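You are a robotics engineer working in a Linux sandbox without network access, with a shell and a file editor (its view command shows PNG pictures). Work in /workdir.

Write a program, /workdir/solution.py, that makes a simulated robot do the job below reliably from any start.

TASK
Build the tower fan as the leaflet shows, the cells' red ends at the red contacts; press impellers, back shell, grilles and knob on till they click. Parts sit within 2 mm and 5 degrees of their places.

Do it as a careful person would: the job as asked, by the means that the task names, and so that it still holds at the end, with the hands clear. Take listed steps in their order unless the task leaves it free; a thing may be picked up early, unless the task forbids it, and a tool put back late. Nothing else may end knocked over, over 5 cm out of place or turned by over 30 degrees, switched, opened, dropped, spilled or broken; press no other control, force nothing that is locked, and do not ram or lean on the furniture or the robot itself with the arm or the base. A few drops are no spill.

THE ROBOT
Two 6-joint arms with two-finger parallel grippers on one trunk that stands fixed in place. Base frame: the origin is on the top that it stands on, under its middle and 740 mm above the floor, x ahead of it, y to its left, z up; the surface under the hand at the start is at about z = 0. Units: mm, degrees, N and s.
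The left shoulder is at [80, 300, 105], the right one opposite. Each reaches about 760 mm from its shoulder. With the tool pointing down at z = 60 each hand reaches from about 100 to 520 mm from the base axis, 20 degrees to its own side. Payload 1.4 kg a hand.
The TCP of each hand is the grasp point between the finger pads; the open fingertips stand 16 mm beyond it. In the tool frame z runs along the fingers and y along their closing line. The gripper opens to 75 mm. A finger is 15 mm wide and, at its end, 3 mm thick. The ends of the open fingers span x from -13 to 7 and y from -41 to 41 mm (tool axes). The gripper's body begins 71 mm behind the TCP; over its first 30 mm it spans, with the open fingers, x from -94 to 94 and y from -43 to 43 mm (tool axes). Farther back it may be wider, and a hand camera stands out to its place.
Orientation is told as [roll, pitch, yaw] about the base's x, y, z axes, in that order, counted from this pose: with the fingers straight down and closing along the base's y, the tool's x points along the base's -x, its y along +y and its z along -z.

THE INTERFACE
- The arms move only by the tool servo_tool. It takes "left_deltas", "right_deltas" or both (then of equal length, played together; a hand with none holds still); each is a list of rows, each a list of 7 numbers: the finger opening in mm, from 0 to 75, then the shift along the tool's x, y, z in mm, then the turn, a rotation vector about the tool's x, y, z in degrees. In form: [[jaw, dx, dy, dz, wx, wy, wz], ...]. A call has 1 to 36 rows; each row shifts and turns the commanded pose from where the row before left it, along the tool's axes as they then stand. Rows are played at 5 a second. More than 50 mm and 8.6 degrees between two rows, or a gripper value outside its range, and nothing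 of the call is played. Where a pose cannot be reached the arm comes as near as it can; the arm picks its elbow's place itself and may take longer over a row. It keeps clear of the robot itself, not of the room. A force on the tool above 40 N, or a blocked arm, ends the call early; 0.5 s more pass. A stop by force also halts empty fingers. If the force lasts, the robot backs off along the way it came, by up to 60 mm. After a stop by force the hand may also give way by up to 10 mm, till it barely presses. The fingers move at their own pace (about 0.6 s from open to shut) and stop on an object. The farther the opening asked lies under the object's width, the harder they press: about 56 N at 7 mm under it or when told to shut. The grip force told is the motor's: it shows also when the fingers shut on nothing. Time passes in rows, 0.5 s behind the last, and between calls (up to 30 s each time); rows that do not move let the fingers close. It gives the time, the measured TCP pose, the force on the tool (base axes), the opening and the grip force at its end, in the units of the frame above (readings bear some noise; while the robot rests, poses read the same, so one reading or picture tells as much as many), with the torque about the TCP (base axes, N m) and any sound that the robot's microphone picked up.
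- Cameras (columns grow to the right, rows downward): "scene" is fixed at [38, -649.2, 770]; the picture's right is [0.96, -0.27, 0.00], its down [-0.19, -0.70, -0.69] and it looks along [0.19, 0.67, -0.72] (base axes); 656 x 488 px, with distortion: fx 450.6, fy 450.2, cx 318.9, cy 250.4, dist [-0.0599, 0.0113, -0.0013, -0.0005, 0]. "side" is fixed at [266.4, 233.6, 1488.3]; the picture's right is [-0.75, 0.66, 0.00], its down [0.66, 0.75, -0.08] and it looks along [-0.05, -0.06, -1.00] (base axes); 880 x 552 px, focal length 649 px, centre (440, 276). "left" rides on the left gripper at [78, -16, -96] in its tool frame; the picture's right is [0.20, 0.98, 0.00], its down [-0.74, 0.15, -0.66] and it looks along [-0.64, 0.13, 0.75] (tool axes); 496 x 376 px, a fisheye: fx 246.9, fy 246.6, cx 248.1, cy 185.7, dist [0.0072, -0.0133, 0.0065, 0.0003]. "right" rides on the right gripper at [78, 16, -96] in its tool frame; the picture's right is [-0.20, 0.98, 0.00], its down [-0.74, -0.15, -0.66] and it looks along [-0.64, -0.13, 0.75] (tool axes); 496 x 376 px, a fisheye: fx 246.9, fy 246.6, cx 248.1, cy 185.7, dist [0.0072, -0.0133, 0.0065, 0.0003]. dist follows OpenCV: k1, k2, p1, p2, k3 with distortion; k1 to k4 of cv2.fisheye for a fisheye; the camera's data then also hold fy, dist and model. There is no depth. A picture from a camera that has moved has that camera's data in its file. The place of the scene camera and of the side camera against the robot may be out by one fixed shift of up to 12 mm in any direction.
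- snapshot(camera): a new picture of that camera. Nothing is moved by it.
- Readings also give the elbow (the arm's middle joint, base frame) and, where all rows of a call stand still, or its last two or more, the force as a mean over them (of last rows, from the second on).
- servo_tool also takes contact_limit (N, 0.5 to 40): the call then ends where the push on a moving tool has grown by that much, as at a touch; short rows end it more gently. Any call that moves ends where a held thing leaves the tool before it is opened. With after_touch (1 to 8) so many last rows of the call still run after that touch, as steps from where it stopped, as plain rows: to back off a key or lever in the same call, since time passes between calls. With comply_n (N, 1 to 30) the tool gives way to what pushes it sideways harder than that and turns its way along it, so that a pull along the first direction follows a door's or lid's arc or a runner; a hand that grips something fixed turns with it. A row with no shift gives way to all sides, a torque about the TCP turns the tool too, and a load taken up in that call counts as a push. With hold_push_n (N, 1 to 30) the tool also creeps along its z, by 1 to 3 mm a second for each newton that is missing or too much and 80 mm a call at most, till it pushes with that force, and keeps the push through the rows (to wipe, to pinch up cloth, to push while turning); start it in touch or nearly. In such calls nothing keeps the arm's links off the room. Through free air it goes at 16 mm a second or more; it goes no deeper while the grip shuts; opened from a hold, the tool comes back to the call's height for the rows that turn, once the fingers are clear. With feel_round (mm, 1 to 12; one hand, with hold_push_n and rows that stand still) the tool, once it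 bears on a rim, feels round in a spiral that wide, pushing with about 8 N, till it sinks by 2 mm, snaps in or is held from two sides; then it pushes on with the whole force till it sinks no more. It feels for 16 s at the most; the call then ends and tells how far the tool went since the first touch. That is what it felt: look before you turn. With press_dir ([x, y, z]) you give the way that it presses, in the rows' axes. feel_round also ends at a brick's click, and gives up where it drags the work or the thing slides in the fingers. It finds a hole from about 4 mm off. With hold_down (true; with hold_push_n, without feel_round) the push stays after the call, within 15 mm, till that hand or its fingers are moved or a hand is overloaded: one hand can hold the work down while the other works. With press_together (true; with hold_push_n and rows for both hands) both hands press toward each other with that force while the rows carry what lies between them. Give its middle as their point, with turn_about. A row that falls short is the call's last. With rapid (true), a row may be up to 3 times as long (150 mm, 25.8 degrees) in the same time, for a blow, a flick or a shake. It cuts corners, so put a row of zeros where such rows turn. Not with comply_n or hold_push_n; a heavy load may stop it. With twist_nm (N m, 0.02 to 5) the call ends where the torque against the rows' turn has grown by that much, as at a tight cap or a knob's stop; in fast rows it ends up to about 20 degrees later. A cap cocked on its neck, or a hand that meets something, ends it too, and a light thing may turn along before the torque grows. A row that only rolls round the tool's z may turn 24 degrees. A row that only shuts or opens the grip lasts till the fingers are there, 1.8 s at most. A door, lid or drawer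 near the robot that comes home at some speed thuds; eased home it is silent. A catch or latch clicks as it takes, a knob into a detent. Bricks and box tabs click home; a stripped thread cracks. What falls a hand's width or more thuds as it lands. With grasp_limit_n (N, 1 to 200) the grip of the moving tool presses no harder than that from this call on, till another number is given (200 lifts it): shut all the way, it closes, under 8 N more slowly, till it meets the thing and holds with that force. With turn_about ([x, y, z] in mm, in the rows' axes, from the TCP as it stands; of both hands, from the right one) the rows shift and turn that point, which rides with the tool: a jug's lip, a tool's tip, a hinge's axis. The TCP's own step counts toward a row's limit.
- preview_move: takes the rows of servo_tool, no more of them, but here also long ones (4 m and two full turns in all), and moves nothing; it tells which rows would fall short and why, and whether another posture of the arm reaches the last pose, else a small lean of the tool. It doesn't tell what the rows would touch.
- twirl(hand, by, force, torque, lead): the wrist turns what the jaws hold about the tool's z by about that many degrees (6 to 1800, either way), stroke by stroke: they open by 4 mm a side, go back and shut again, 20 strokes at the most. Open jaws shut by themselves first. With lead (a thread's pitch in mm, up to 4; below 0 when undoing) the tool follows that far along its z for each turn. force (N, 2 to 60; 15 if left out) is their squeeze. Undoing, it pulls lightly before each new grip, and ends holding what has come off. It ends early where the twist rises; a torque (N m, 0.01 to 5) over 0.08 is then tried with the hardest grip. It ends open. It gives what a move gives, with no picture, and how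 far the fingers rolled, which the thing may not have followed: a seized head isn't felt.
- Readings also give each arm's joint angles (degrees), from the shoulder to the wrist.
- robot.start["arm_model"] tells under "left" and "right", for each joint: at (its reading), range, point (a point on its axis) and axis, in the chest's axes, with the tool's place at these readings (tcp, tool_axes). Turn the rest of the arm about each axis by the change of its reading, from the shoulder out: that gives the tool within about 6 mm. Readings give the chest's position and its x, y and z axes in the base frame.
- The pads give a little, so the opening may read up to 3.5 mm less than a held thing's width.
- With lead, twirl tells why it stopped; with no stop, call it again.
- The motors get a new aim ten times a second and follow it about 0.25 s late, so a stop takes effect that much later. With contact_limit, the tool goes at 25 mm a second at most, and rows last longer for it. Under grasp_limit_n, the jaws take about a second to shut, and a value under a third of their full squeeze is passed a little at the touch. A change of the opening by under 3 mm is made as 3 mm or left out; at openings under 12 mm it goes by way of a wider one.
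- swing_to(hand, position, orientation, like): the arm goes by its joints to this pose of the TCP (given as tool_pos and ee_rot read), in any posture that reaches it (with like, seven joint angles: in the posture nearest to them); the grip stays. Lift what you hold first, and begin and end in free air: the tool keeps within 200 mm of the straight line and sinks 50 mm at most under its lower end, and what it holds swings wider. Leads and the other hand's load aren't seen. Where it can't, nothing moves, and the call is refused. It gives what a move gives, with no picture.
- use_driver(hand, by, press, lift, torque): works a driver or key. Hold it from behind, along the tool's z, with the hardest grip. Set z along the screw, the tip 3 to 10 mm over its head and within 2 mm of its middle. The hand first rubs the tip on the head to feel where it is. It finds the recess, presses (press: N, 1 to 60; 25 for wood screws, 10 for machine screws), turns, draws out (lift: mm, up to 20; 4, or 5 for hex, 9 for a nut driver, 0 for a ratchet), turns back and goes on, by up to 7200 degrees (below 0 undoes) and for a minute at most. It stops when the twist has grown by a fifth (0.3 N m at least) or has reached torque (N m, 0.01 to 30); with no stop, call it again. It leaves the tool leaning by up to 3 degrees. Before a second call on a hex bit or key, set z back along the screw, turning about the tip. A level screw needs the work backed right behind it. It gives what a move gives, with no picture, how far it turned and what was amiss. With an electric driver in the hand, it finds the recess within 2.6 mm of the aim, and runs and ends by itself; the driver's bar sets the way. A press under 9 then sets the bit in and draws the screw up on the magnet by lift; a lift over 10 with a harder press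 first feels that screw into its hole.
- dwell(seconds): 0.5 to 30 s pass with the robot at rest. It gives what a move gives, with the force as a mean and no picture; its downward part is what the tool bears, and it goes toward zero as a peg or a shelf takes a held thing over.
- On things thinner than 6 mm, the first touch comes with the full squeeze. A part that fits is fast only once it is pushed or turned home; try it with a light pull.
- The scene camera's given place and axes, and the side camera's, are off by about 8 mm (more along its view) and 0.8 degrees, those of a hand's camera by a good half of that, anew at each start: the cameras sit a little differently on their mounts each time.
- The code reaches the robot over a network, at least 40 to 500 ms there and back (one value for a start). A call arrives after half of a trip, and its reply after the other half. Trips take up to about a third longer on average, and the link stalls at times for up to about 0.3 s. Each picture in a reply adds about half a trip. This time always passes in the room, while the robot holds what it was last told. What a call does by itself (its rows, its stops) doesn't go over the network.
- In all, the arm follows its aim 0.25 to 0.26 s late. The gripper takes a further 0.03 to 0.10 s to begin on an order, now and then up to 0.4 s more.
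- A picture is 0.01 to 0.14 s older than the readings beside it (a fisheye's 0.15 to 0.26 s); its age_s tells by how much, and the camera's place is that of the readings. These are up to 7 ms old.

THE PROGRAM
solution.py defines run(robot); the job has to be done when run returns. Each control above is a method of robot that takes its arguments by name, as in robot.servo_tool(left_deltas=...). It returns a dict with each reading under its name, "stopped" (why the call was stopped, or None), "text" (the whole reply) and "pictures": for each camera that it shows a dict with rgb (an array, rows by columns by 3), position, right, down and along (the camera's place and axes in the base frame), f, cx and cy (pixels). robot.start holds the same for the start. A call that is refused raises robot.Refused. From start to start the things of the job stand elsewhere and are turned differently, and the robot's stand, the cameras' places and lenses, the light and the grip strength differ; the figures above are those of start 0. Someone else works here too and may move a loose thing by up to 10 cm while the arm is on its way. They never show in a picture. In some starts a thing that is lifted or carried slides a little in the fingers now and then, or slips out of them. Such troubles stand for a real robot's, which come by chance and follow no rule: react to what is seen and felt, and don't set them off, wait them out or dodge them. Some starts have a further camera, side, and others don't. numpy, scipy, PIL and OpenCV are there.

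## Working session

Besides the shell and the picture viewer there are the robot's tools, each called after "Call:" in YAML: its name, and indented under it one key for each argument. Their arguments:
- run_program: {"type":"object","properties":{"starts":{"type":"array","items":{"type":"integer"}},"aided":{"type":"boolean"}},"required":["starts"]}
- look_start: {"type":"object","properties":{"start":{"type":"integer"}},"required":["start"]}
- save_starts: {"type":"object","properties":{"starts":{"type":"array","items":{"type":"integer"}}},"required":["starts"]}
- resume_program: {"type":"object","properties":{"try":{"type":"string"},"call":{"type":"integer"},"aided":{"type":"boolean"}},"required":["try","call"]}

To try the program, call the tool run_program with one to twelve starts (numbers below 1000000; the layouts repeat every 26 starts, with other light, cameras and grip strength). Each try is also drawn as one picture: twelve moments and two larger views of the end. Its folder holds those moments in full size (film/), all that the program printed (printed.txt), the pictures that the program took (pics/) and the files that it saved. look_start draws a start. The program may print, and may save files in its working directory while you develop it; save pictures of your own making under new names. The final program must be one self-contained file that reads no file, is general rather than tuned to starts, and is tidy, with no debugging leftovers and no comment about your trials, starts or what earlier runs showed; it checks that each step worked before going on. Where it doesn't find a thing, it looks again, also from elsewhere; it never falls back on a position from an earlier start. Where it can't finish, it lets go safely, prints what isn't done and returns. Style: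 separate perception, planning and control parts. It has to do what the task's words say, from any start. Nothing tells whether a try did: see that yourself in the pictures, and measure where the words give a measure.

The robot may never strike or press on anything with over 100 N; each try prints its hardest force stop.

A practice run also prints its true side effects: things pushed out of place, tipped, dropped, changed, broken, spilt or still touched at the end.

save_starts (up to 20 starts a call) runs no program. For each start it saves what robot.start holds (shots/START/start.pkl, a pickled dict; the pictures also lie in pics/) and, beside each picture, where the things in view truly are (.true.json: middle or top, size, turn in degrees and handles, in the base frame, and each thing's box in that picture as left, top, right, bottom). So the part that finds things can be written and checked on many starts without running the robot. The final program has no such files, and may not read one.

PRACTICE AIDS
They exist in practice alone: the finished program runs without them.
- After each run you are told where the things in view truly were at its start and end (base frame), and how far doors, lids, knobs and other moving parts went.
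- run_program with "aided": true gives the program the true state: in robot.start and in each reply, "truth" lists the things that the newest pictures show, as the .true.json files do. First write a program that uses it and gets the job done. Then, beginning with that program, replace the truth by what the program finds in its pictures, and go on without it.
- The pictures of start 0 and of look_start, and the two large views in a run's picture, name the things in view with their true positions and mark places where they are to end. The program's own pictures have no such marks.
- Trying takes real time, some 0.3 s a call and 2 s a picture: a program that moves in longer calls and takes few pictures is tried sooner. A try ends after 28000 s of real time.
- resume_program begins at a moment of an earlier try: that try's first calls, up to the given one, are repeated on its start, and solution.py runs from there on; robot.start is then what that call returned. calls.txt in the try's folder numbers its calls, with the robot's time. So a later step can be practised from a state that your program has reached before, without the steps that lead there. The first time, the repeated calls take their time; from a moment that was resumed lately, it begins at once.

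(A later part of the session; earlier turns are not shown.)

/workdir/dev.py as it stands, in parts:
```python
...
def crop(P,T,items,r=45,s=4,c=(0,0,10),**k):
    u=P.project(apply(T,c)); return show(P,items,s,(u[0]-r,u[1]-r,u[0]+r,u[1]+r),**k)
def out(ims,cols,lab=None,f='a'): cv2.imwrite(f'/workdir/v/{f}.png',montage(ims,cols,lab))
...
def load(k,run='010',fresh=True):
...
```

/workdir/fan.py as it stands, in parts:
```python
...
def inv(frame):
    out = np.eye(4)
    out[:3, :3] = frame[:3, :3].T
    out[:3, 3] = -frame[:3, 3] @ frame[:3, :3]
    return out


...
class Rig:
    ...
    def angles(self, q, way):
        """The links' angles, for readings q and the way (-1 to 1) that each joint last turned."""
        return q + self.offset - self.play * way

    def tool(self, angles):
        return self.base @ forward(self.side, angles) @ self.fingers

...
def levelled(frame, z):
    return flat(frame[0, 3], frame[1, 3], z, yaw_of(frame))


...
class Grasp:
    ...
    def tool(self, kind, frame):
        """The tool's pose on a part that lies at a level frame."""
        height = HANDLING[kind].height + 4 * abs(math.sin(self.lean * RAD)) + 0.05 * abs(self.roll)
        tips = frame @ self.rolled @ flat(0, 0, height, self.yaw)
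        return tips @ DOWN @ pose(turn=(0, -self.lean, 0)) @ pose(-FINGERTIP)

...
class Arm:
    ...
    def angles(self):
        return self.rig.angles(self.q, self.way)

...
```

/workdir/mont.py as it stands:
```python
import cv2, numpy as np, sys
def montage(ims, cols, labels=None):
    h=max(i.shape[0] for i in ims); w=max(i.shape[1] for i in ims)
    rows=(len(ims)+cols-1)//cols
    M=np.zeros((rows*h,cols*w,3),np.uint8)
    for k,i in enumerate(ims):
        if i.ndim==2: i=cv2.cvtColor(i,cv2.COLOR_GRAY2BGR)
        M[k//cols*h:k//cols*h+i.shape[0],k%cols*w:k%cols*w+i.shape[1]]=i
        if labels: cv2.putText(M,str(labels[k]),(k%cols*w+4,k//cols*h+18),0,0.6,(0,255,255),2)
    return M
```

```bash
cd /workdir && cat ex.py | head -150; cat sol_dev.py; cat bk3.py; cat summ.sh; cat build.sh
```

```text
# dev: logging wrappers
from dev import *
import fan,os,io,traceback
cv2.setNumThreads(0)
LIMIT=[1900]; LOG=[]; CALLS=[]; TAG=['']; ROB=[None]
class Spy:
    def __init__(s,robot): s.r=robot; s.start=robot.start; s.Refused=robot.Refused; s.n=0; s.last=robot.start; s.truth=robot.start.get('truth',[]); ROB[0]=s
    def __getattr__(s,name):
        f=getattr(s.r,name)
        def g(**k):
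            if s.last.get('t',0)>s.start.get('t',0)+LIMIT[0]: raise SystemError('cutoff')
            try: r=f(**k)
            except s.Refused as e: note('  REFUSED',name,str(e)[:200]); raise
            s.n+=1
            if name=='preview_move':
                if any('fall short' in q for q in r): note('  PREVIEW',s.n,TAG[0],r['text'][:260].replace('\n',' '))
                return r
            if 't' in r and name!='preview_move': s.last=r
            if r.get('truth'): s.truth=r['truth']
            if r.get('stopped') or name=='swing_to' or any('reach' in q for q in r): note('  STOP',s.n,name,{a:b for a,b in r.items() if a=='t' or not(a.startswith(('left_','right_','chest')) or a in('pictures','truth','text'))})
            if r.get('heard'): note('    heard',r['heard'],s.n)
            CALLS.append(dict(n=s.n,name=name,tag=TAG[0],rows=len(k.get('left_deltas') or k.get('right_deltas') or []),reply={a:b for a,b in r.items() if a not in('pictures','truth','text')})); return r
        return g
def snapshot(self):
    s=self.robot.snapshot(camera=self.hand); data=s['pictures'][self.hand]
    v=View(Picture(data,self.width),self.rig,self.q,self.way)
    LOG.append(dict(h=self.hand,tag=TAG[0],pic={k:x for k,x in data.items() if k!='rgb'},jaw=self.width,q=self.q,way=self.way,truth=self.robot.truth,t=self.reply['t'],n=self.robot.n,load=self.load and (self.load.part.kind.name,self.load.gripped.copy(),self.load.held.copy()))); return v
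Arm.snapshot=snapshot
_send=Arm.send
def send(self,aims,jaw=None,**k):
    try: _send(self,aims,jaw,**k)
    finally: CALLS[-1].update(h=self.hand,aim=aims[-1],q=self.q,way=self.way,bias=self.bias.copy(),tool=self.tool)
Arm.send=send
F=[None]
def fmt(x):
    if isinstance(x,(float,np.floating)): return '%.2f'%x
    if isinstance(x,np.ndarray): return '['+' '.join('%.1f'%v for v in x.ravel())+']'
    return x
def note(*a):
    if F[0] is None: F[0]=open('notes.txt','w')
    print(*map(fmt,a),file=F[0],flush=True)
fan.print=lambda *a: note('PRINT',*a)
def save(B,**k): pickle.dump(dict(log=LOG,calls=CALLS,rigs={a.hand:a.rig for a in B.arms},shell=B.world.shell,built=[(p.kind.name,p.pose) for p in B.world.built],**k),open('log.pkl','wb'))
def truth_near(kind,p):
    c=[t for t in ROB[0].truth if kind.name in t['name']]
    return min(c,key=lambda t:norm(np.array(t['centre'][:2])-p[:2])) if c else None
def tfmt(t,T): return t and f"{fmt(apply(inv(T),t['centre']))} z{t['foot_top_z']} tilt {t['tilt']} yaw {t['yaw']}"
class Pk(pickle.Pickler):
    def persistent_id(s,o):
        if isinstance(o,Spy): return 'robot'
        if isinstance(o,Kind): return o.name
class Up(pickle.Unpickler):
    def persistent_load(s,i): return s.robot if i=='robot' else {k.name:k for k in KIT}[i]
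def checkpoint(B):
    robot=ROB[0]; B.arms[0].relax(); V=B.world.views; B.world.views=[[v for v in V if v.rig is r][-1] for r in B.rigs]
    with open('ck_%d_%.2f.pkl'%(robot.n,robot.last['t']),'wb') as f: Pk(f).dump((B.__dict__,robot.n,robot.last['left_tool_pos'],robot.last['right_tool_pos']))
    B.world.views=V
def restore(B):
    robot=ROB[0]
    if robot.start.get('t',1)==0: return False
    for f in sorted(glob.glob('/workdir/runs/*/ck_*_%.2f.pkl'%robot.start['t']),reverse=True):
        u=Up(open(f,'rb')); u.robot=robot; d,n,p,p2=u.load()
        if norm(np.subtract(p,robot.start['left_tool_pos']))+norm(np.subtract(p2,robot.start['right_tool_pos']))<1: B.__dict__.update(d); robot.n=n; note('restored',f); return True
    raise Exception('no checkpoint %s'%robot.start['t'])
def wrap_(cls,name,after=None,before=None):
    f=getattr(cls,name)
    def g(self,*a,**k):
        n=ROB[0].n; old=TAG[0]; TAG[0]=name
        try:
            pre=before and before(self,*a,**k); r=f(self,*a,**k)
        finally: TAG[0]=old
        if after: after(self,r,ROB[0].n-n,pre,*a,**k)
        return r
    setattr(cls,name,g)
def force(arm): return np.array(arm.reply[arm.hand+'_ft_force'])
_survey=Workplace.survey
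def survey(B):
    if not restore(B):
        _survey(B); W=B.world
        note('SURVEY',ROB[0].last['t'],twist_of(W.shell),'n',ROB[0].n,{k.name:len(W.of_kind(k))-n for k,n in KIT.items() if len(W.of_kind(k))!=n},'cpu %.0f'%time.process_time())
Workplace.survey=survey
_plan=fan.plan_next
def plan_(W,rigs,kind):
    p=_plan(W,rigs,kind)
    if p: note(kind.name.upper(),'LR'[p.take.rig.side<0],p.part.pose[:3,3],'->','seat' if p.seated else 'table',p.frame[:2,3],'yaw',p.take.yaw,p.put.yaw,'lean',p.take.lean,'roll',p.take.roll,'ease %.0f'%p.ease,'ck',ROB[0].n,'t %.0f'%ROB[0].last['t'])
    return p
fan.plan_next=plan_
wrap_(Builder,'advance',before=lambda B,k: checkpoint(B))
wrap_(Workplace,'search',lambda B,r,n,p,k: n and note('SEARCH',k.name,n,'calls'))
wrap_(Builder,'aim_at',lambda B,r,n,p,v,part,g,pl,d: note('  seen',r[0][:3,3],'truth',tfmt(truth_near(part.kind,r[0][:3,3]),levelled(r[0],0))))
wrap_(Arm,'lower',lambda a,r,n,p,T,s: note('  lower',n,(a.tool-T)[:3,3],force(a)))
wrap_(Arm,'settle',lambda a,r,n,p,T: note('  settle',n,twist_of(inv(T)@a.tool)))
wrap_(Arm,'trim',lambda a,r,n,p,h,f,sp,s: note('   trim',n,p,a.miss(h,f,sp)),lambda a,h,f,sp,s: a.miss(h,f,sp))
wrap_(Arm,'press',lambda a,r,n,p,f: note('   press',f,'dz',(a.tool@a.load.held)[2,3]-p,force(a)),lambda a,f:(a.tool@a.load.held)[2,3])
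LAST={}
def keep(name):
    f=getattr(fan,name)
    def g(*a,**k): LAST[name]=f(*a,**k); return LAST[name]
    setattr(fan,name,g)
for nm in('fit_outline','fit_held','fit_assembly'): keep(nm)
wrap_(Builder,'sight_load',lambda B,r,n,p,a,v: note('   load',ROB[0].n,'w',a.width,LAST['fit_held'].support,LAST['fit_held'].shown,twist_of(inv(a.load.gripped)@a.load.held)))
wrap_(Builder,'sight_assembly',lambda B,r,n,p,a,v: note('   asm',LAST['fit_assembly'].support,LAST['fit_assembly'].matched,twist_of(inv(B.world.shell)@v.camera@LAST['fit_assembly'].seen_at),'' if r else 'UNSEEN'))
wrap_(Builder,'sink',lambda B,r,n,p,a,T,*x: note('  sink',n,'h',r,p,twist_of(inv(T@a.load.held)@a.tool@a.load.held),force(a)),lambda B,a,T,*x: ((a.tool-T)@a.load.held)[2,3])
for nm in('press_home','take','put_down','insert','line_up','hover','check_seated','recover','let_go'): wrap_(Builder,nm)
_sits=fan.sits
def sits_(view,shell,part,built):
    r=_sits(view,shell,part,built); f=LAST['fit_outline']
    note('  DONE' if r else '  ASKEW',f.support,f.shown,twist_of(inv(shell@part.pose)@view.camera@f.seen_at),tfmt(truth_near(part.kind,(shell@part.pose)[:3,3]),BB[0].world.shell@part.pose)); return r
fan.sits=sits_
_init=Builder.__init__; BB=[None]
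def init(B,robot): _init(B,robot); BB[0]=B
Builder.__init__=init
wrap_(Workplace,'look_further',lambda B,r,n,p: note('  further',n,[k.name for k in KIT if B.world.lacks(k)]))
_clear=Builder.clear
def clear(B,arm):
    try: _clear(B,arm)
    except Trouble as t: note('PRINT clear:',str(t)); raise
Builder.clear=clear
def dev_run(robot):
    try: fan.run(Spy(robot))
    except Exception: note(traceback.format_exc()); print('crash')
    finally: note('END t',ROB[0].last['t'],'calls',ROB[0].n,'pics',len(LOG),'cpu %.0f'%time.process_time()); save(BB[0])
import sys
sys.path.insert(0,"/workdir")
from ex import dev_run as run
from dev import *
import re
KD={k.name:k for k in KIT}; run=sys.argv[1]
for k in sys.argv[2].split(','):
    rigs,V,D=load(k,run,False); S=D['shell']; B=[Part(KD[n],p) for n,p in D['built']]; B=B[:[p.kind for p in B].index(BACK)] if any(p.kind is BACK for p in B) else B
    L=open(f'runs/{run}_start{k}/notes.txt').read(); L=L[L.index('BACK SHELL'):]; L=L[:L.index('GRILLE')] if 'GRILLE' in L else L
    print('==',k,re.findall(r'BACK SHELL (.).*seat.*yaw (\d+ \d+ lean \d+)',L))
    byn={v.n:v for v in V}; last=None
    for l in L.split('\n'):
        if l.startswith('   load'): last=int(l.split()[1]); 
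        if l.startswith('  sink') and float(l.split()[3])<5.5: print('  ',l.strip()[5:])
        if l.startswith('   load') and byn[last].tag in('press_home',):
            v=byn[last]; hs=fit_held(v.picture,BACK,v.rig.mount,v.load[1]).seen_at
            f=fit_assembly(v,S,B,hiding(v.picture,BACK,hs),True); print('        pic',last,twist_of(inv(f.seen_at)@hs).round(1))
        if 'heard' in l: print('        SNAP')
#!/bin/bash
for d in $(ls -d runs/$1_start* | sort -t t -k3 -n); do echo "== ${d#*start}"; grep -E "^(SURVEY|PRINT|SEARCH|END|Trace|  STOP|  PREVIEW|  REFUSED|[A-Za-z]*Error)" $d/notes.txt | sed 's/PRINT Trying again://; s/^SURVEY [0-9.]* \[.*\]/SURVEY/' | cut -c1-${2:-170} | uniq -c | sed 's/^ *1 //; s/^ *//' ; done
#!/bin/bash
cd /workdir && cat src/*.py > fan.py && python3 -c "import fan"
```

```bash
cd /workdir && cat src/a_head.py src/b_kin.py src/d_shapes.py; cat ed.py
```

```text
"""Builds the tower fan with two arms, by sight from the hand cameras.

Units are mm, degrees and N. Poses are 4x4 matrices. A small change of pose is a
"twist": a shift followed by a rotation vector.
"""
import contextlib
import functools
import itertools
import math
from dataclasses import dataclass, replace
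from typing import Callable

import cv2
import numpy as np

RAD = math.pi / 180
SIDES = {'left': 1, 'right': -1}


class Impasse(Exception):
    """The job can't go on."""


class Trouble(Impasse):
    """A step that did not work."""


class Displaced(Trouble):
    """A thing is not where it was."""


# ======================================================================= geometry

def rot(vector):
    return cv2.Rodrigues(np.array(vector, float) * RAD)[0]


def rotvec(matrix):
    sine = np.array([matrix[2, 1] - matrix[1, 2], matrix[0, 2] - matrix[2, 0], matrix[1, 0] - matrix[0, 1]]) / 2
    if matrix[0, 0] + matrix[1, 1] + matrix[2, 2] < 2.99:
        return cv2.Rodrigues(np.ascontiguousarray(matrix[:3, :3]))[0].ravel() / RAD
    return sine / np.sinc(math.asin(norm(sine)) / math.pi) / RAD


def pose(shift=(0, 0, 0), turn=(0, 0, 0)):
    out = np.eye(4)
    out[:3, :3] = rot(turn)
    out[:3, 3] = shift
    return out


def moved(frame, twist):
    return frame @ pose(twist[:3], twist[3:])


def twist_of(frame):
    return np.concatenate([frame[:3, 3], rotvec(frame)])


def inv(frame):
    out = np.eye(4)
    out[:3, :3] = frame[:3, :3].T
    out[:3, 3] = -frame[:3, 3] @ frame[:3, :3]
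    return out


def apply(frame, points):
    return np.asarray(points, float) @ frame[:3, :3].T + frame[:3, 3]


def adjoint(frame):
    """Turns a twist given in the frame into one given in its parent."""
    x, y, z = frame[:3, 3] * RAD
    out = np.zeros((6, 6))
    out[:3, :3] = out[3:, 3:] = frame[:3, :3]
    out[:3, 3:] = np.array([[0, -z, y], [z, 0, -x], [-y, x, 0]]) @ frame[:3, :3]
    return out


def norm(vectors):
    return np.sqrt((np.asarray(vectors) ** 2).sum(-1))


def yaw_of(frame):
    return math.atan2(frame[1, 0], frame[0, 0]) / RAD


def tilt_of(frame):
    return math.acos(min(1.0, max(-1.0, frame[2, 2]))) / RAD


def flat(x, y, z=0.0, yaw=0.0):
    return pose((x, y, z), (0, 0, yaw))


def wrap(angle, period=360.0):
    return (angle + period / 2) % period - period / 2


# ===================================================================== kinematics

DOWN = np.diag([-1.0, 1.0, -1.0, 1.0])                  # the tool with its fingers straight down
ARM_BASE = np.array([60.0, 300.0, 105.0])               # of the left arm; the right one is its mirror image
SHOULDER, UPPER_ARM, FOREARM, FOREARM_BEND, WRIST = 20.0, 264.0, 252.24, 103.76, 74.0
TCP_FROM_WRIST = np.array([44.0, 0.0, 166.3])
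JOINT_LOW = np.array([-148.0, -88, 36, -88, 2, -118])   # the elbow is kept from stretching out
JOINT_HIGH = np.array([173.0, 118, 175, 88, 178, 118])


def chain(side, q):
    """A point on each joint's axis, the axes, and the tool's pose."""
    swing = rot((0, 0, -side * q[0]))
    ahead, across, up = swing.T
    lean, rise = q[1] * RAD, (FOREARM_BEND - q[1] - q[2]) * RAD
    base = ARM_BASE * (1, side, 1)
    shoulder = base + SHOULDER * ahead
    elbow = shoulder + UPPER_ARM * (math.sin(lean) * ahead + math.cos(lean) * up)
    knuckle = elbow + FOREARM * (math.cos(rise) * ahead + math.sin(rise) * up)
    pitched = swing @ rot((0, q[1] + q[2] + q[3] - 180, 0))
    wrist = knuckle - WRIST * pitched[:, 2]
    tool = np.eye(4)
    tool[:3, :3] = pitched @ rot((side * (q[4] - 90), 0, 0)) @ rot((0, 0, side * q[5])) @ DOWN[:3, :3]
    tool[:3, 3] = wrist + tool[:3, :3] @ TCP_FROM_WRIST
    points = np.array([base, shoulder, elbow, knuckle, wrist, wrist])
    axes = np.array([-side * up, across, across, across, side * pitched[:, 0], -side * tool[:3, 2]])
    return points, axes, tool


def forward(side, q):
    return chain(side, q)[2]


def jacobian(side, q, at):
    """Shift of the point `at` and turn of the tool, in base axes, for a degree of each joint."""
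    points, axes, _ = chain(side, q)
    return np.vstack([np.cross(axes, at - points).T * RAD, axes.T])


def inverse(side, tool):
    """The joint angles for a pose of the tool, or None beyond the arm's length."""
    wrist = tool[:3, 3] - tool[:3, :3] @ TCP_FROM_WRIST - ARM_BASE * (1, side, 1)
    heading = math.atan2(wrist[1], wrist[0]) / RAD
    m = rot((0, 0, -heading)) @ tool[:3, :3] @ DOWN[:3, :3]
    pitch, roll, spin = math.atan2(m[0, 2], m[2, 2]), -math.asin(m[1, 2]), math.atan2(m[1, 0], m[1, 1])
    out = math.hypot(wrist[0], wrist[1]) - SHOULDER + WRIST * math.sin(pitch)
    up = wrist[2] + WRIST * math.cos(pitch)
    span = math.hypot(out, up)
    if not 30 < span < UPPER_ARM + FOREARM - 6:
        return None
    lean = math.atan2(out, up) - math.acos((UPPER_ARM ** 2 + span ** 2 - FOREARM ** 2) / (2 * UPPER_ARM * span))
    rise = math.atan2(up - UPPER_ARM * math.cos(lean), out - UPPER_ARM * math.sin(lean))
    return np.array([-side * heading, lean / RAD, FOREARM_BEND - (lean + rise) / RAD,
                     180 - FOREARM_BEND + (pitch + rise) / RAD, 90 + side * roll / RAD, side * spin / RAD])


def joint_margin(q):
    return -99.0 if q is None else min((q - JOINT_LOW).min(), (JOINT_HIGH - q).min())


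def read_tool(reply, hand):
    roll, pitch, yaw = reply[hand + '_ee_rot']
    return flat(*reply[hand + '_tool_pos'], yaw) @ pose(turn=(0, pitch, 0)) @ pose(turn=(roll, 0, 0)) @ DOWN


def read_joints(reply, hand):
    """The joint readings, made finer by the reading of the tool's pose."""
    q = np.delete(np.array(reply[hand + '_joint angles'], float), 2)
    told, model = read_tool(reply, hand), forward(SIDES[hand], q)
    weight = np.repeat([10.0, 25.0], 3)
    miss = np.concatenate([told[:3, 3] - model[:3, 3], rotvec(told @ inv(model))]) * weight
    slope = jacobian(SIDES[hand], q, model[:3, 3]) * weight[:, None]
    return q + np.linalg.solve(slope.T @ slope + np.eye(6) * 800, slope.T @ miss)


# ================================================== perception: shapes of the parts
#
# A part's frame lies in the middle of its underside, with z up. The front shell's lies in its top face, with x
# toward the round end. Each outline function takes the camera's place in that frame and a spacing of the points.
# A tube (inner radius, outer radius, low, high) is an upright solid that may hide edges.

SHELL_TOP = 25.0                                        # height of the front shell's top face above the table
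SHELL_END, SHELL_HALF, SHELL_WALL = 153.55, 30.15, 2.75
WELLS, WELL_RADIUS, BAY_END = (-0.5, 61.5, 123.5), 25.55, -31.0
BOARD_X = -131.5
COLLAR_FOOT, BACK_TOP, COLLAR_TOP = 33.0, 37.4, 42.2
CELL_RADIUS = 9.0
YELLOW, LIME, LEAF, NAVY = (0.5, 0.5, -1), (0, 1, -0.4), (-1, 1, 0), (-0.7, 0, 0.7)
PALE, MINT, CRIMSON = (0, 0.3, 0.7), (-0.4, 0.7, 0.5), (0.7, -0.7, 0)

MOTOR_TUBES = [(19.2, 25.1, 0, 27.5), (19.2, 21.3, 27.5, 31.6), (-1, 12, 0, 24)]
DUCT_TUBES = [(21.5, 25.9, 0, 3), (18, 23.4, 3, 14), (16.9, 22.3, 14, 25.2)]
COLLAR_TUBES = [(23.1, 26.5, BACK_TOP, COLLAR_TOP)]
BOARD_TUBES = [(-1, 9, 1, 14), (-1, 4.5, 14, 51)]


def ring(radius, z, spacing, tint, x=0.0, y=0.0):
    """A level circle, with the tint inside it or, for a radius below 0, outside."""
    return arc((x, y, z), abs(radius), spacing, tint, 0, math.copysign(360, radius))


def bearing(point):
    return math.atan2(point[1], point[0]) / RAD


def flanks(eye, radius, low, high, spacing, tint, foot=True):
    """The two sides of an upright cylinder, and the near part of its foot."""
    away = math.hypot(eye[0], eye[1])
    if away < radius * 1.15:
        return np.zeros((0, 9))
    heading, half = bearing(eye), math.acos(radius / away) / RAD
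    first, last = (radius * rot((0, 0, heading + turn))[:2, 0] for turn in (-half, half))
    rows = [polyline([(*first, high), (*first, low)], spacing * 1.5, tint),
            polyline([(*last, low), (*last, high)], spacing * 1.5, tint)]
    if foot:
        rows.append(arc((0, 0, low), radius, spacing, tint, heading - half, heading + half))
    return np.vstack(rows)


def placed(frame, outline):
    return np.hstack([apply(frame, outline[:, :3]), outline[:, 3:6] @ frame[:3, :3].T, outline[:, 6:]])


def in_sight(outline, eye, tubes, frame=np.eye(4)):
    """The outline without the points that tubes, which stand in the frame, hide from the eye."""
    points = apply(inv(frame), outline[:, :3])
    ray = apply(inv(frame), eye) - points
    nearest = -(points[:, :2] * ray[:, :2]).sum(1) / ((ray[:, :2] ** 2).sum(1) + 1e-9)
    hidden = np.zeros(len(points), bool)
    for inner, outer, low, high in tubes:
        first, last = np.sort(np.clip((np.array([[low], [high]]) - points[:, 2]) / (ray[:, 2] + 1e-9), 0, 1), 0)
        *ends, least = (norm(points[:, :2] + part[:, None] * ray[:, :2])
                        for part in (first, last, np.clip(nearest, first, last)))
        hidden |= (last > first + 1e-3) & (least < outer - 0.4) & (np.maximum(*ends) > inner + 0.4)
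    return outline[~hidden]


def silhouette(eye, patches, spacing, tint):
    """The outer edge, as the eye sees it, of a small body that is made of flat patches."""
    ahead = patches.mean((0, 1)) - eye
    scale, right = 5 * norm(ahead), np.cross(ahead, (0.01, 0, 1))
    axes = np.array([right, np.cross(ahead, right), ahead])
    axes /= norm(axes)[:, None]
    seen = (patches - eye) @ axes.T
    depth = np.zeros((260, 260), np.float32)
    for corners, far in zip(np.rint((seen[..., :2] / seen[..., 2:] * scale + 130) * 16), seen[..., 2].mean(1)):
        cv2.fillConvexPoly(depth, corners.astype(np.int32), float(far), shift=4)
    edge = max(cv2.findContours((depth > 0).astype(np.uint8), cv2.RETR_EXTERNAL, cv2.CHAIN_APPROX_NONE)[0], key=len)
    edge, before, after = (np.roll(edge[:, 0], shift, 0)[::max(1, round(3 * spacing))] for shift in (0, 4, -4))
    smooth = ((before - edge) * (after - edge)).sum(1) < -0.8 * norm(before - edge) * norm(after - edge)
    points = np.hstack([(edge - 130) / scale, np.ones((len(edge), 1))]) * depth[edge[:, 1], edge[:, 0], None]
    along = (after - before) / (norm(after - before)[:, None] + 1e-9)
    return edge_rows(points @ axes + eye, along @ axes[:2], tint)[smooth]


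def shell_rim(z, spacing, tint):
    end, half = -SHELL_END, SHELL_HALF
    return np.vstack([polyline([(WELLS[2], half, z), (end + 3, half, z)], spacing, tint),
                      polyline([(end, half - 3, z), (end, 3 - half, z)], spacing, tint),
                      polyline([(end + 3, -half, z), (WELLS[2], -half, z)], spacing, tint),
                      arc((WELLS[2], 0, z), half, spacing, tint, -90, 90)])


def front_outline(eye, spacing, wells=WELLS):
    end, half = SHELL_WALL - SHELL_END, SHELL_HALF - SHELL_WALL
    bay = polyline([(BAY_END, -half, 0), (end, -half, 0), (end, half, 0), (BAY_END, half, 0), (BAY_END, -half, 0)],
                   spacing * 1.5, BLUE)
    return np.vstack([shell_rim(0, spacing * 1.5, BLUE), bay] + [ring(-WELL_RADIUS, 0, spacing, BLUE, x) for x in wells])


def back_outline(eye, spacing, collars=WELLS):
    foot = shell_rim(0, spacing * 1.5, NAVY)
    facing = ((eye - foot[:, :3]) * foot[:, [4, 3, 5]] * (1, -1, 0)).sum(1) > 0.1 * norm(eye - foot[:, :3])
    outline = np.vstack([shell_rim(BACK_TOP, spacing * 1.5, BLUE), foot[facing],
                         ring(-4.8, BACK_TOP, spacing / 2, BLUE, BOARD_X)]
                        + [ring(-23.1, COLLAR_TOP, spacing, BLUE, x) for x in collars])
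    for x in WELLS:
        outline = in_sight(outline, eye, COLLAR_TUBES, flat(x, 0))
    return outline


def motor_outline(eye, spacing):
    shoulder = [arc((0, 0, 27.5), 25.1, spacing, PALE, bearing(eye) + turn, bearing(eye) + turn + 65)
                for turn in (75, -140)]
    outline = np.vstack([ring(-19.2, 31.6, spacing, PALE), flanks(eye, 25.1, 0, 27.5, spacing, PALE)] + shoulder)
    return in_sight(outline, eye, MOTOR_TUBES)


def duct_outline(eye, spacing):
    skirt = arc((0, 0, 2.95), 25.9, spacing * 1.5, MINT, bearing(eye) - 90, bearing(eye) + 90)
    return np.vstack([ring(-16.87, 25.2, spacing, MINT), ring(22.26, 25.2, spacing, MINT), skirt])


def grille_outline(eye, spacing):
    return np.vstack([ring(29.23, 11.2, spacing, PALE), ring(-26.2, 11.2, spacing * 1.5, PALE),
                      flanks(eye, 29.23, 0, 11.2, spacing * 1.5, PALE)])


def knob_outline(eye, spacing):
    return np.vstack([ring(11.07, 13.75, spacing / 1.5, PALE), flanks(eye, 11.07, 0, 13.75, spacing / 1.5, PALE)])


def impeller_patches():
    """A conical hub with a dome, and seven helical blades."""
    def surface(radius, angle, z):
        grid = np.stack(np.broadcast_arrays(radius * np.cos(angle * RAD), radius * np.sin(angle * RAD), z), -1)
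        return np.stack([grid[:-1, :-1], grid[:-1, 1:], grid[1:, 1:], grid[1:, :-1]], 2).reshape(-1, 4, 3)

    hub = np.array([[14.45, 0], [8.7, 11.35], [7.5, 13.05], [4.35, 14.3], [0, 14.75]])
    rise = np.linspace(0, 1, 4)
    radius = 7.7 + np.array([[0], [0.5], [1]]) * (11.1 - 2.35 * rise)
    blades = [surface(radius, 360 / 7 * blade + 54.5 * (rise - 0.5) + face / radius / RAD, 12.9 * rise - 0.4)
              for blade in range(7) for face in (-0.83, 0.83)]
    return np.vstack([surface(hub[:, :1], np.arange(0, 361, 22.5), hub[:, 1:])] + blades)


IMPELLER_PATCHES = impeller_patches()


def impeller_outline(eye, spacing):
    return silhouette(eye, IMPELLER_PATCHES, spacing, YELLOW)


CELL_AXIS = pose((0, 0, CELL_RADIUS), (0, -90, 0))      # its z points to the red end, which lies toward -x


def cell_outline(eye, spacing):
    eye = apply(inv(CELL_AXIS), eye)

    def hoop(z, far_side, way, tint):
        middle = bearing(eye) + 180 * far_side
        return arc((0, 0, z), CELL_RADIUS, spacing / 1.5, tint, middle - 65 * way, middle + 65 * way)

    ends = [hoop(z, eye[2] / z > 1, 1 if eye[2] > z else -1, tint) for z, tint in ((-32.1, LIME), (32.0, CRIMSON))]
    return placed(CELL_AXIS, np.vstack([flanks(eye, CELL_RADIUS, -30.5, 23.3, spacing, LIME, False),
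                                        hoop(24.6, False, 1, CRIMSON)] + ends))


def board_outline(eye, spacing):
    edge = polyline([(-15, -23, 0.9), (15, -23, 0.9), (15, 23, 0.9), (-15, 23, 0.9), (-15, -23, 0.9)], spacing, LEAF)
    holes = [ring(-2.3, 0.9, spacing / 1.5, LEAF, 0, y) for y in (-17, 17)]
    return in_sight(np.vstack([edge] + holes), eye, BOARD_TUBES)


@dataclass(frozen=True, eq=False)
class Kind:
    name: str
    outline: Callable
    colour: str
    period: float                                       # a turn by this angle leaves it the same; 0 if it is round
    bodies: list                                        # upright cylinders (x, y, radius, height) that fill it


def in_line(half_length, radius, height):
    return [(x, 0, radius, height) for x in np.linspace(radius - half_length, half_length - radius, 9)]


MOTOR = Kind('motor', motor_outline, 'pale', 0, [(0, 0, 25, 31.6)])
IMPELLER = Kind('impeller', impeller_outline, 'yellow', 360 / 7, [(0, 0, 18.7, 14.7)])
DUCT = Kind('duct', duct_outline, 'pale', 0, [(0, 0, 26, 3), (0, 0, 23.5, 25.5)])
CELL = Kind('cell', cell_outline, 'lime', 360, in_line(32.5, CELL_RADIUS, 18))
BOARD = Kind('board', board_outline, 'leaf', 180, [(0, -10, 17, 3), (0, 10, 17, 3), (0, 0, 8, 14), (0, 0, 3.5, 51)])
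BACK = Kind('back shell', back_outline, 'blue', 360, in_line(SHELL_END + 3, 31.5, COLLAR_TOP))
GRILLE = Kind('grille', grille_outline, 'pale', 0, [(0, 0, 29.3, 11.8)])
KNOB = Kind('knob', knob_outline, 'pale', 0, [(0, 0, 11.2, 15)])
KIT = {MOTOR: 3, IMPELLER: 3, DUCT: 3, CELL: 2, BOARD: 1, BACK: 1, GRILLE: 3, KNOB: 1}


def sub(f,a,b):
    f='/workdir/src/'+f; s=open(f).read(); assert s.count(a)==1,(f,a,s.count(a)); open(f,'w').write(s.replace(a,b))
def span(f,a,b,new):
    f='/workdir/src/'+f; s=open(f).read(); assert s.count(a)==1,(f,a,s.count(a)); i=s.index(a); j=s.index(b,i) if b else len(s); open(f,'w').write(s[:i]+new+s[j:])
```

```bash
cd /workdir && cat dev.py; grep -n "BOARD" runs/019_start5/notes.txt | head -3; grep -A14 "^BOARD" runs/019_start5/notes.txt | head -30
```

```text
from fan import *; import lib,pickle,glob,time,sys
from mont import montage
np.set_printoptions(precision=2,suppress=True,linewidth=170)
KS=[0,1,3,5,6,9,11,14,16,18,21,23]
ldp=lib.ldp
def NOM(h): s=SIDES[h]; return flat(78,-16*s,-96,90-11.6*s)@pose(turn=(-41,0,0))
def show(P,items=(),s=2,box=None,gain=1.3,mask=None):
    im=np.clip(P.rgb[:,:,::-1]*gain,0,255).astype(np.uint8)
    if mask is not None: im[mask>0,1]//=2
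    x0,y0,x1,y1=box if box is not None else (0,0,496,376)
    im=cv2.warpAffine(im,np.array([[s,0,(.5-x0)*s-.5],[0,s,(.5-y0)*s-.5]],float),(int((x1-x0)*s),int((y1-y0)*s)),flags=cv2.INTER_CUBIC)
    for it in items:
        T,O=it[:2]; col=it[2] if len(it)>2 else (0,0,255)
        if callable(O): e=inv(T)[:3,3]; O=O(e,max(1,norm(e)/120))
        for u in (P.project(apply(T,O[:,:3]))+.5-(x0,y0))*s-.5:
            if abs(u).max()<3000: cv2.circle(im,(int(u[0]*16),int(u[1]*16)),6 if s>2 else 1,col,-1,cv2.LINE_AA,4)
    return im
def crop(P,T,items,r=45,s=4,c=(0,0,10),**k):
    u=P.project(apply(T,c)); return show(P,items,s,(u[0]-r,u[1]-r,u[0]+r,u[1]+r),**k)
def out(ims,cols,lab=None,f='a'): cv2.imwrite(f'/workdir/v/{f}.png',montage(ims,cols,lab))
def scan(k,run='009'):
    D=ldp(f'runs/{run}_start{k}/scan.pkl'); rigs={h:Rig(SIDES[h],np.array([.5,25,75,81,89.3,.7])) for h in SIDES}; V=[]; way={}
    for d in D:
        h=d['h']; way[h]=np.where(abs(d['dir'])>1.5,np.sign(d['dir']),way.get(h,0))
        V.append(View(Picture(d['pic'],d['r'][h+'_grip_width']),rigs[h],read_joints(d['r'],h),way[h]))
    for r in rigs.values():
        Ps=[v.picture for v in V if v.rig is r]; r.learn_mount([Ps[i] for i in (0,3,7,7)])
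        for P in Ps: hide_hand(P,r.mount)
    return rigs,V[:12],D[0]['r']['truth']
def picfiles(k,run): return sorted((f for f in glob.glob(f'runs/{run}_start{k}/pics/*.png') if '/000_' not in f),key=lambda f:int(f.split('/')[-1].split('_')[0]))
def load(k,run='010',fresh=True):
    D=ldp(f'runs/{run}_start{k}/log.pkl'); rigs={h:Rig(SIDES[h],np.array([.5,25,75,81,89.3,.7])) for h in SIDES} if fresh else D['rigs']; V=[]
    fs=picfiles(k,run)[-len(D['log']):]
    for l in D['log']:
        if 'rgb' not in l['pic']: l['pic']['rgb']=cv2.imread(fs[len(V)])[:,:,::-1]
        v=View(Picture(l['pic'],l['jaw']),rigs[l['h']],l['q'],l['way']); v.tag=l['tag']; v.truth=l.get('truth'); v.h=l['h']; v.t=l['t']; v.n=l.get('n'); v.load=l.get('load'); V.append(v)
    for h,r in rigs.items():
        if fresh: r.learn_mount([v.picture for v in V if v.h==h][:5])
    for v in V: hide_hand(v.picture,v.rig.mount)
    return rigs,V,D
def mapim(W,truth=(),s=4):
    im=np.where(W.table[...,None],(90,120,150),(40,40,40)).astype(np.uint8); im[W.headroom<=0]=(220,220,220)
    im=cv2.resize(im[::-1,::-1].copy(),None,fx=s,fy=s,interpolation=cv2.INTER_NEAREST)
    px=lambda x,y:(int((MAP.shape[1]-.5-(y-MAP[0,0,1])/MAP_CELL)*s),int((MAP.shape[0]-.5-(x-MAP[0,0,0])/MAP_CELL)*s))
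    for x,y,r,t in W.obstacles(): cv2.circle(im,px(x,y),int(r/MAP_CELL*s),(0,255,0),1)
    for t in truth: cv2.circle(im,px(*t['centre'][:2]),3,(0,0,255),-1)
    return im
def ck(k,run,n=None):
    import ex
    fs=sorted(glob.glob(f'runs/{run}_start{k}/ck_*.pkl'),key=lambda f:int(f.split('ck_')[1].split('_')[0]))
    f=fs[0] if n is None else [f for f in fs if int(f.split('ck_')[1].split('_')[0])<=n][-1]
    u=ex.Up(open(f,'rb')); u.robot=None; return u.load()[0]
def mpx(x,y,s=4): return (int((MAP.shape[1]-.5-(y-MAP[0,0,1])/MAP_CELL)*s),int((MAP.shape[0]-.5-(x-MAP[0,0,0])/MAP_CELL)*s))
259:BOARD L [465.5 96.5 0.0] -> seat [-131.5 0.0] yaw 0 0 lean 0 roll 0 ease 19 ck 618 t 888
BOARD L [465.5 96.5 0.0] -> seat [-131.5 0.0] yaw 0 0 lean 0 roll 0 ease 19 ck 618 t 888
  seen [464.9 95.2 -0.0] truth [1.8 0.4 26.0] z[0.0, 51.0] tilt 0 yaw -106.0
  seen [465.2 94.8 -0.2] truth [2.0 0.8 26.0] z[0.0, 51.0] tilt 0 yaw -106.0
  lower 2 [1.2 0.9 0.9] [-0.4 0.9 2.8]
   load 631 w 13.00 1.00 0.91 [0.1 0.5 0.7 -0.1 -0.2 0.0]
   load 634 w 13.00 0.91 0.91 [-0.0 0.4 1.1 -0.1 -0.0 0.3]
   asm 0.95 123 [0.3 0.8 0.6 0.0 -0.1 0.4] 
  settle 0 [1.4 1.0 -1.1 -0.2 0.1 -0.2]
   load 638 w 13.00 0.84 0.90 [-0.5 0.4 1.9 -0.1 -0.4 0.3]
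   asm 0.96 109 [0.1 0.8 0.5 0.0 -0.0 0.2] 
   trim 4 [0.4 -1.7 -0.2] [0.2 0.1 -0.0]
   load 643 w 13.00 0.90 0.90 [-0.7 0.5 2.1 0.0 -0.1 0.4]
   asm 0.96 115 [0.0 0.0 0.6 0.0 0.0 0.2] 
   trim 2 [-0.5 0.0 -0.1] [-0.3 0.2 -0.1]
   load 646 w 13.00 0.80 0.90 [-0.4 0.4 1.9 -0.0 -0.3 0.5]
```

```bash
cd /workdir && export OMP_NUM_THREADS=1 && cat > t1.py <<'E'
from dev import *
ims=[]
for k in (5,2,6,3):
    rigs,V,D=load(k,'019',False)
    vs=[v for v in V if v.load and v.load[0]=='board'][:1]
    i=V.index(vs[0])
    for v in V[i-2:i]:
        T=inv(v.camera)@levelled(vs[0].rig.tool(vs[0].rig.angles(vs[0].q,vs[0].way))@vs[0].load[1],0)
        ims.append(crop(v.picture,T,[],r=60,s=4,c=(0,0,28),gain=1.6))
out(ims,4)
E
python3 t1.py
```

```text
(no output)
```

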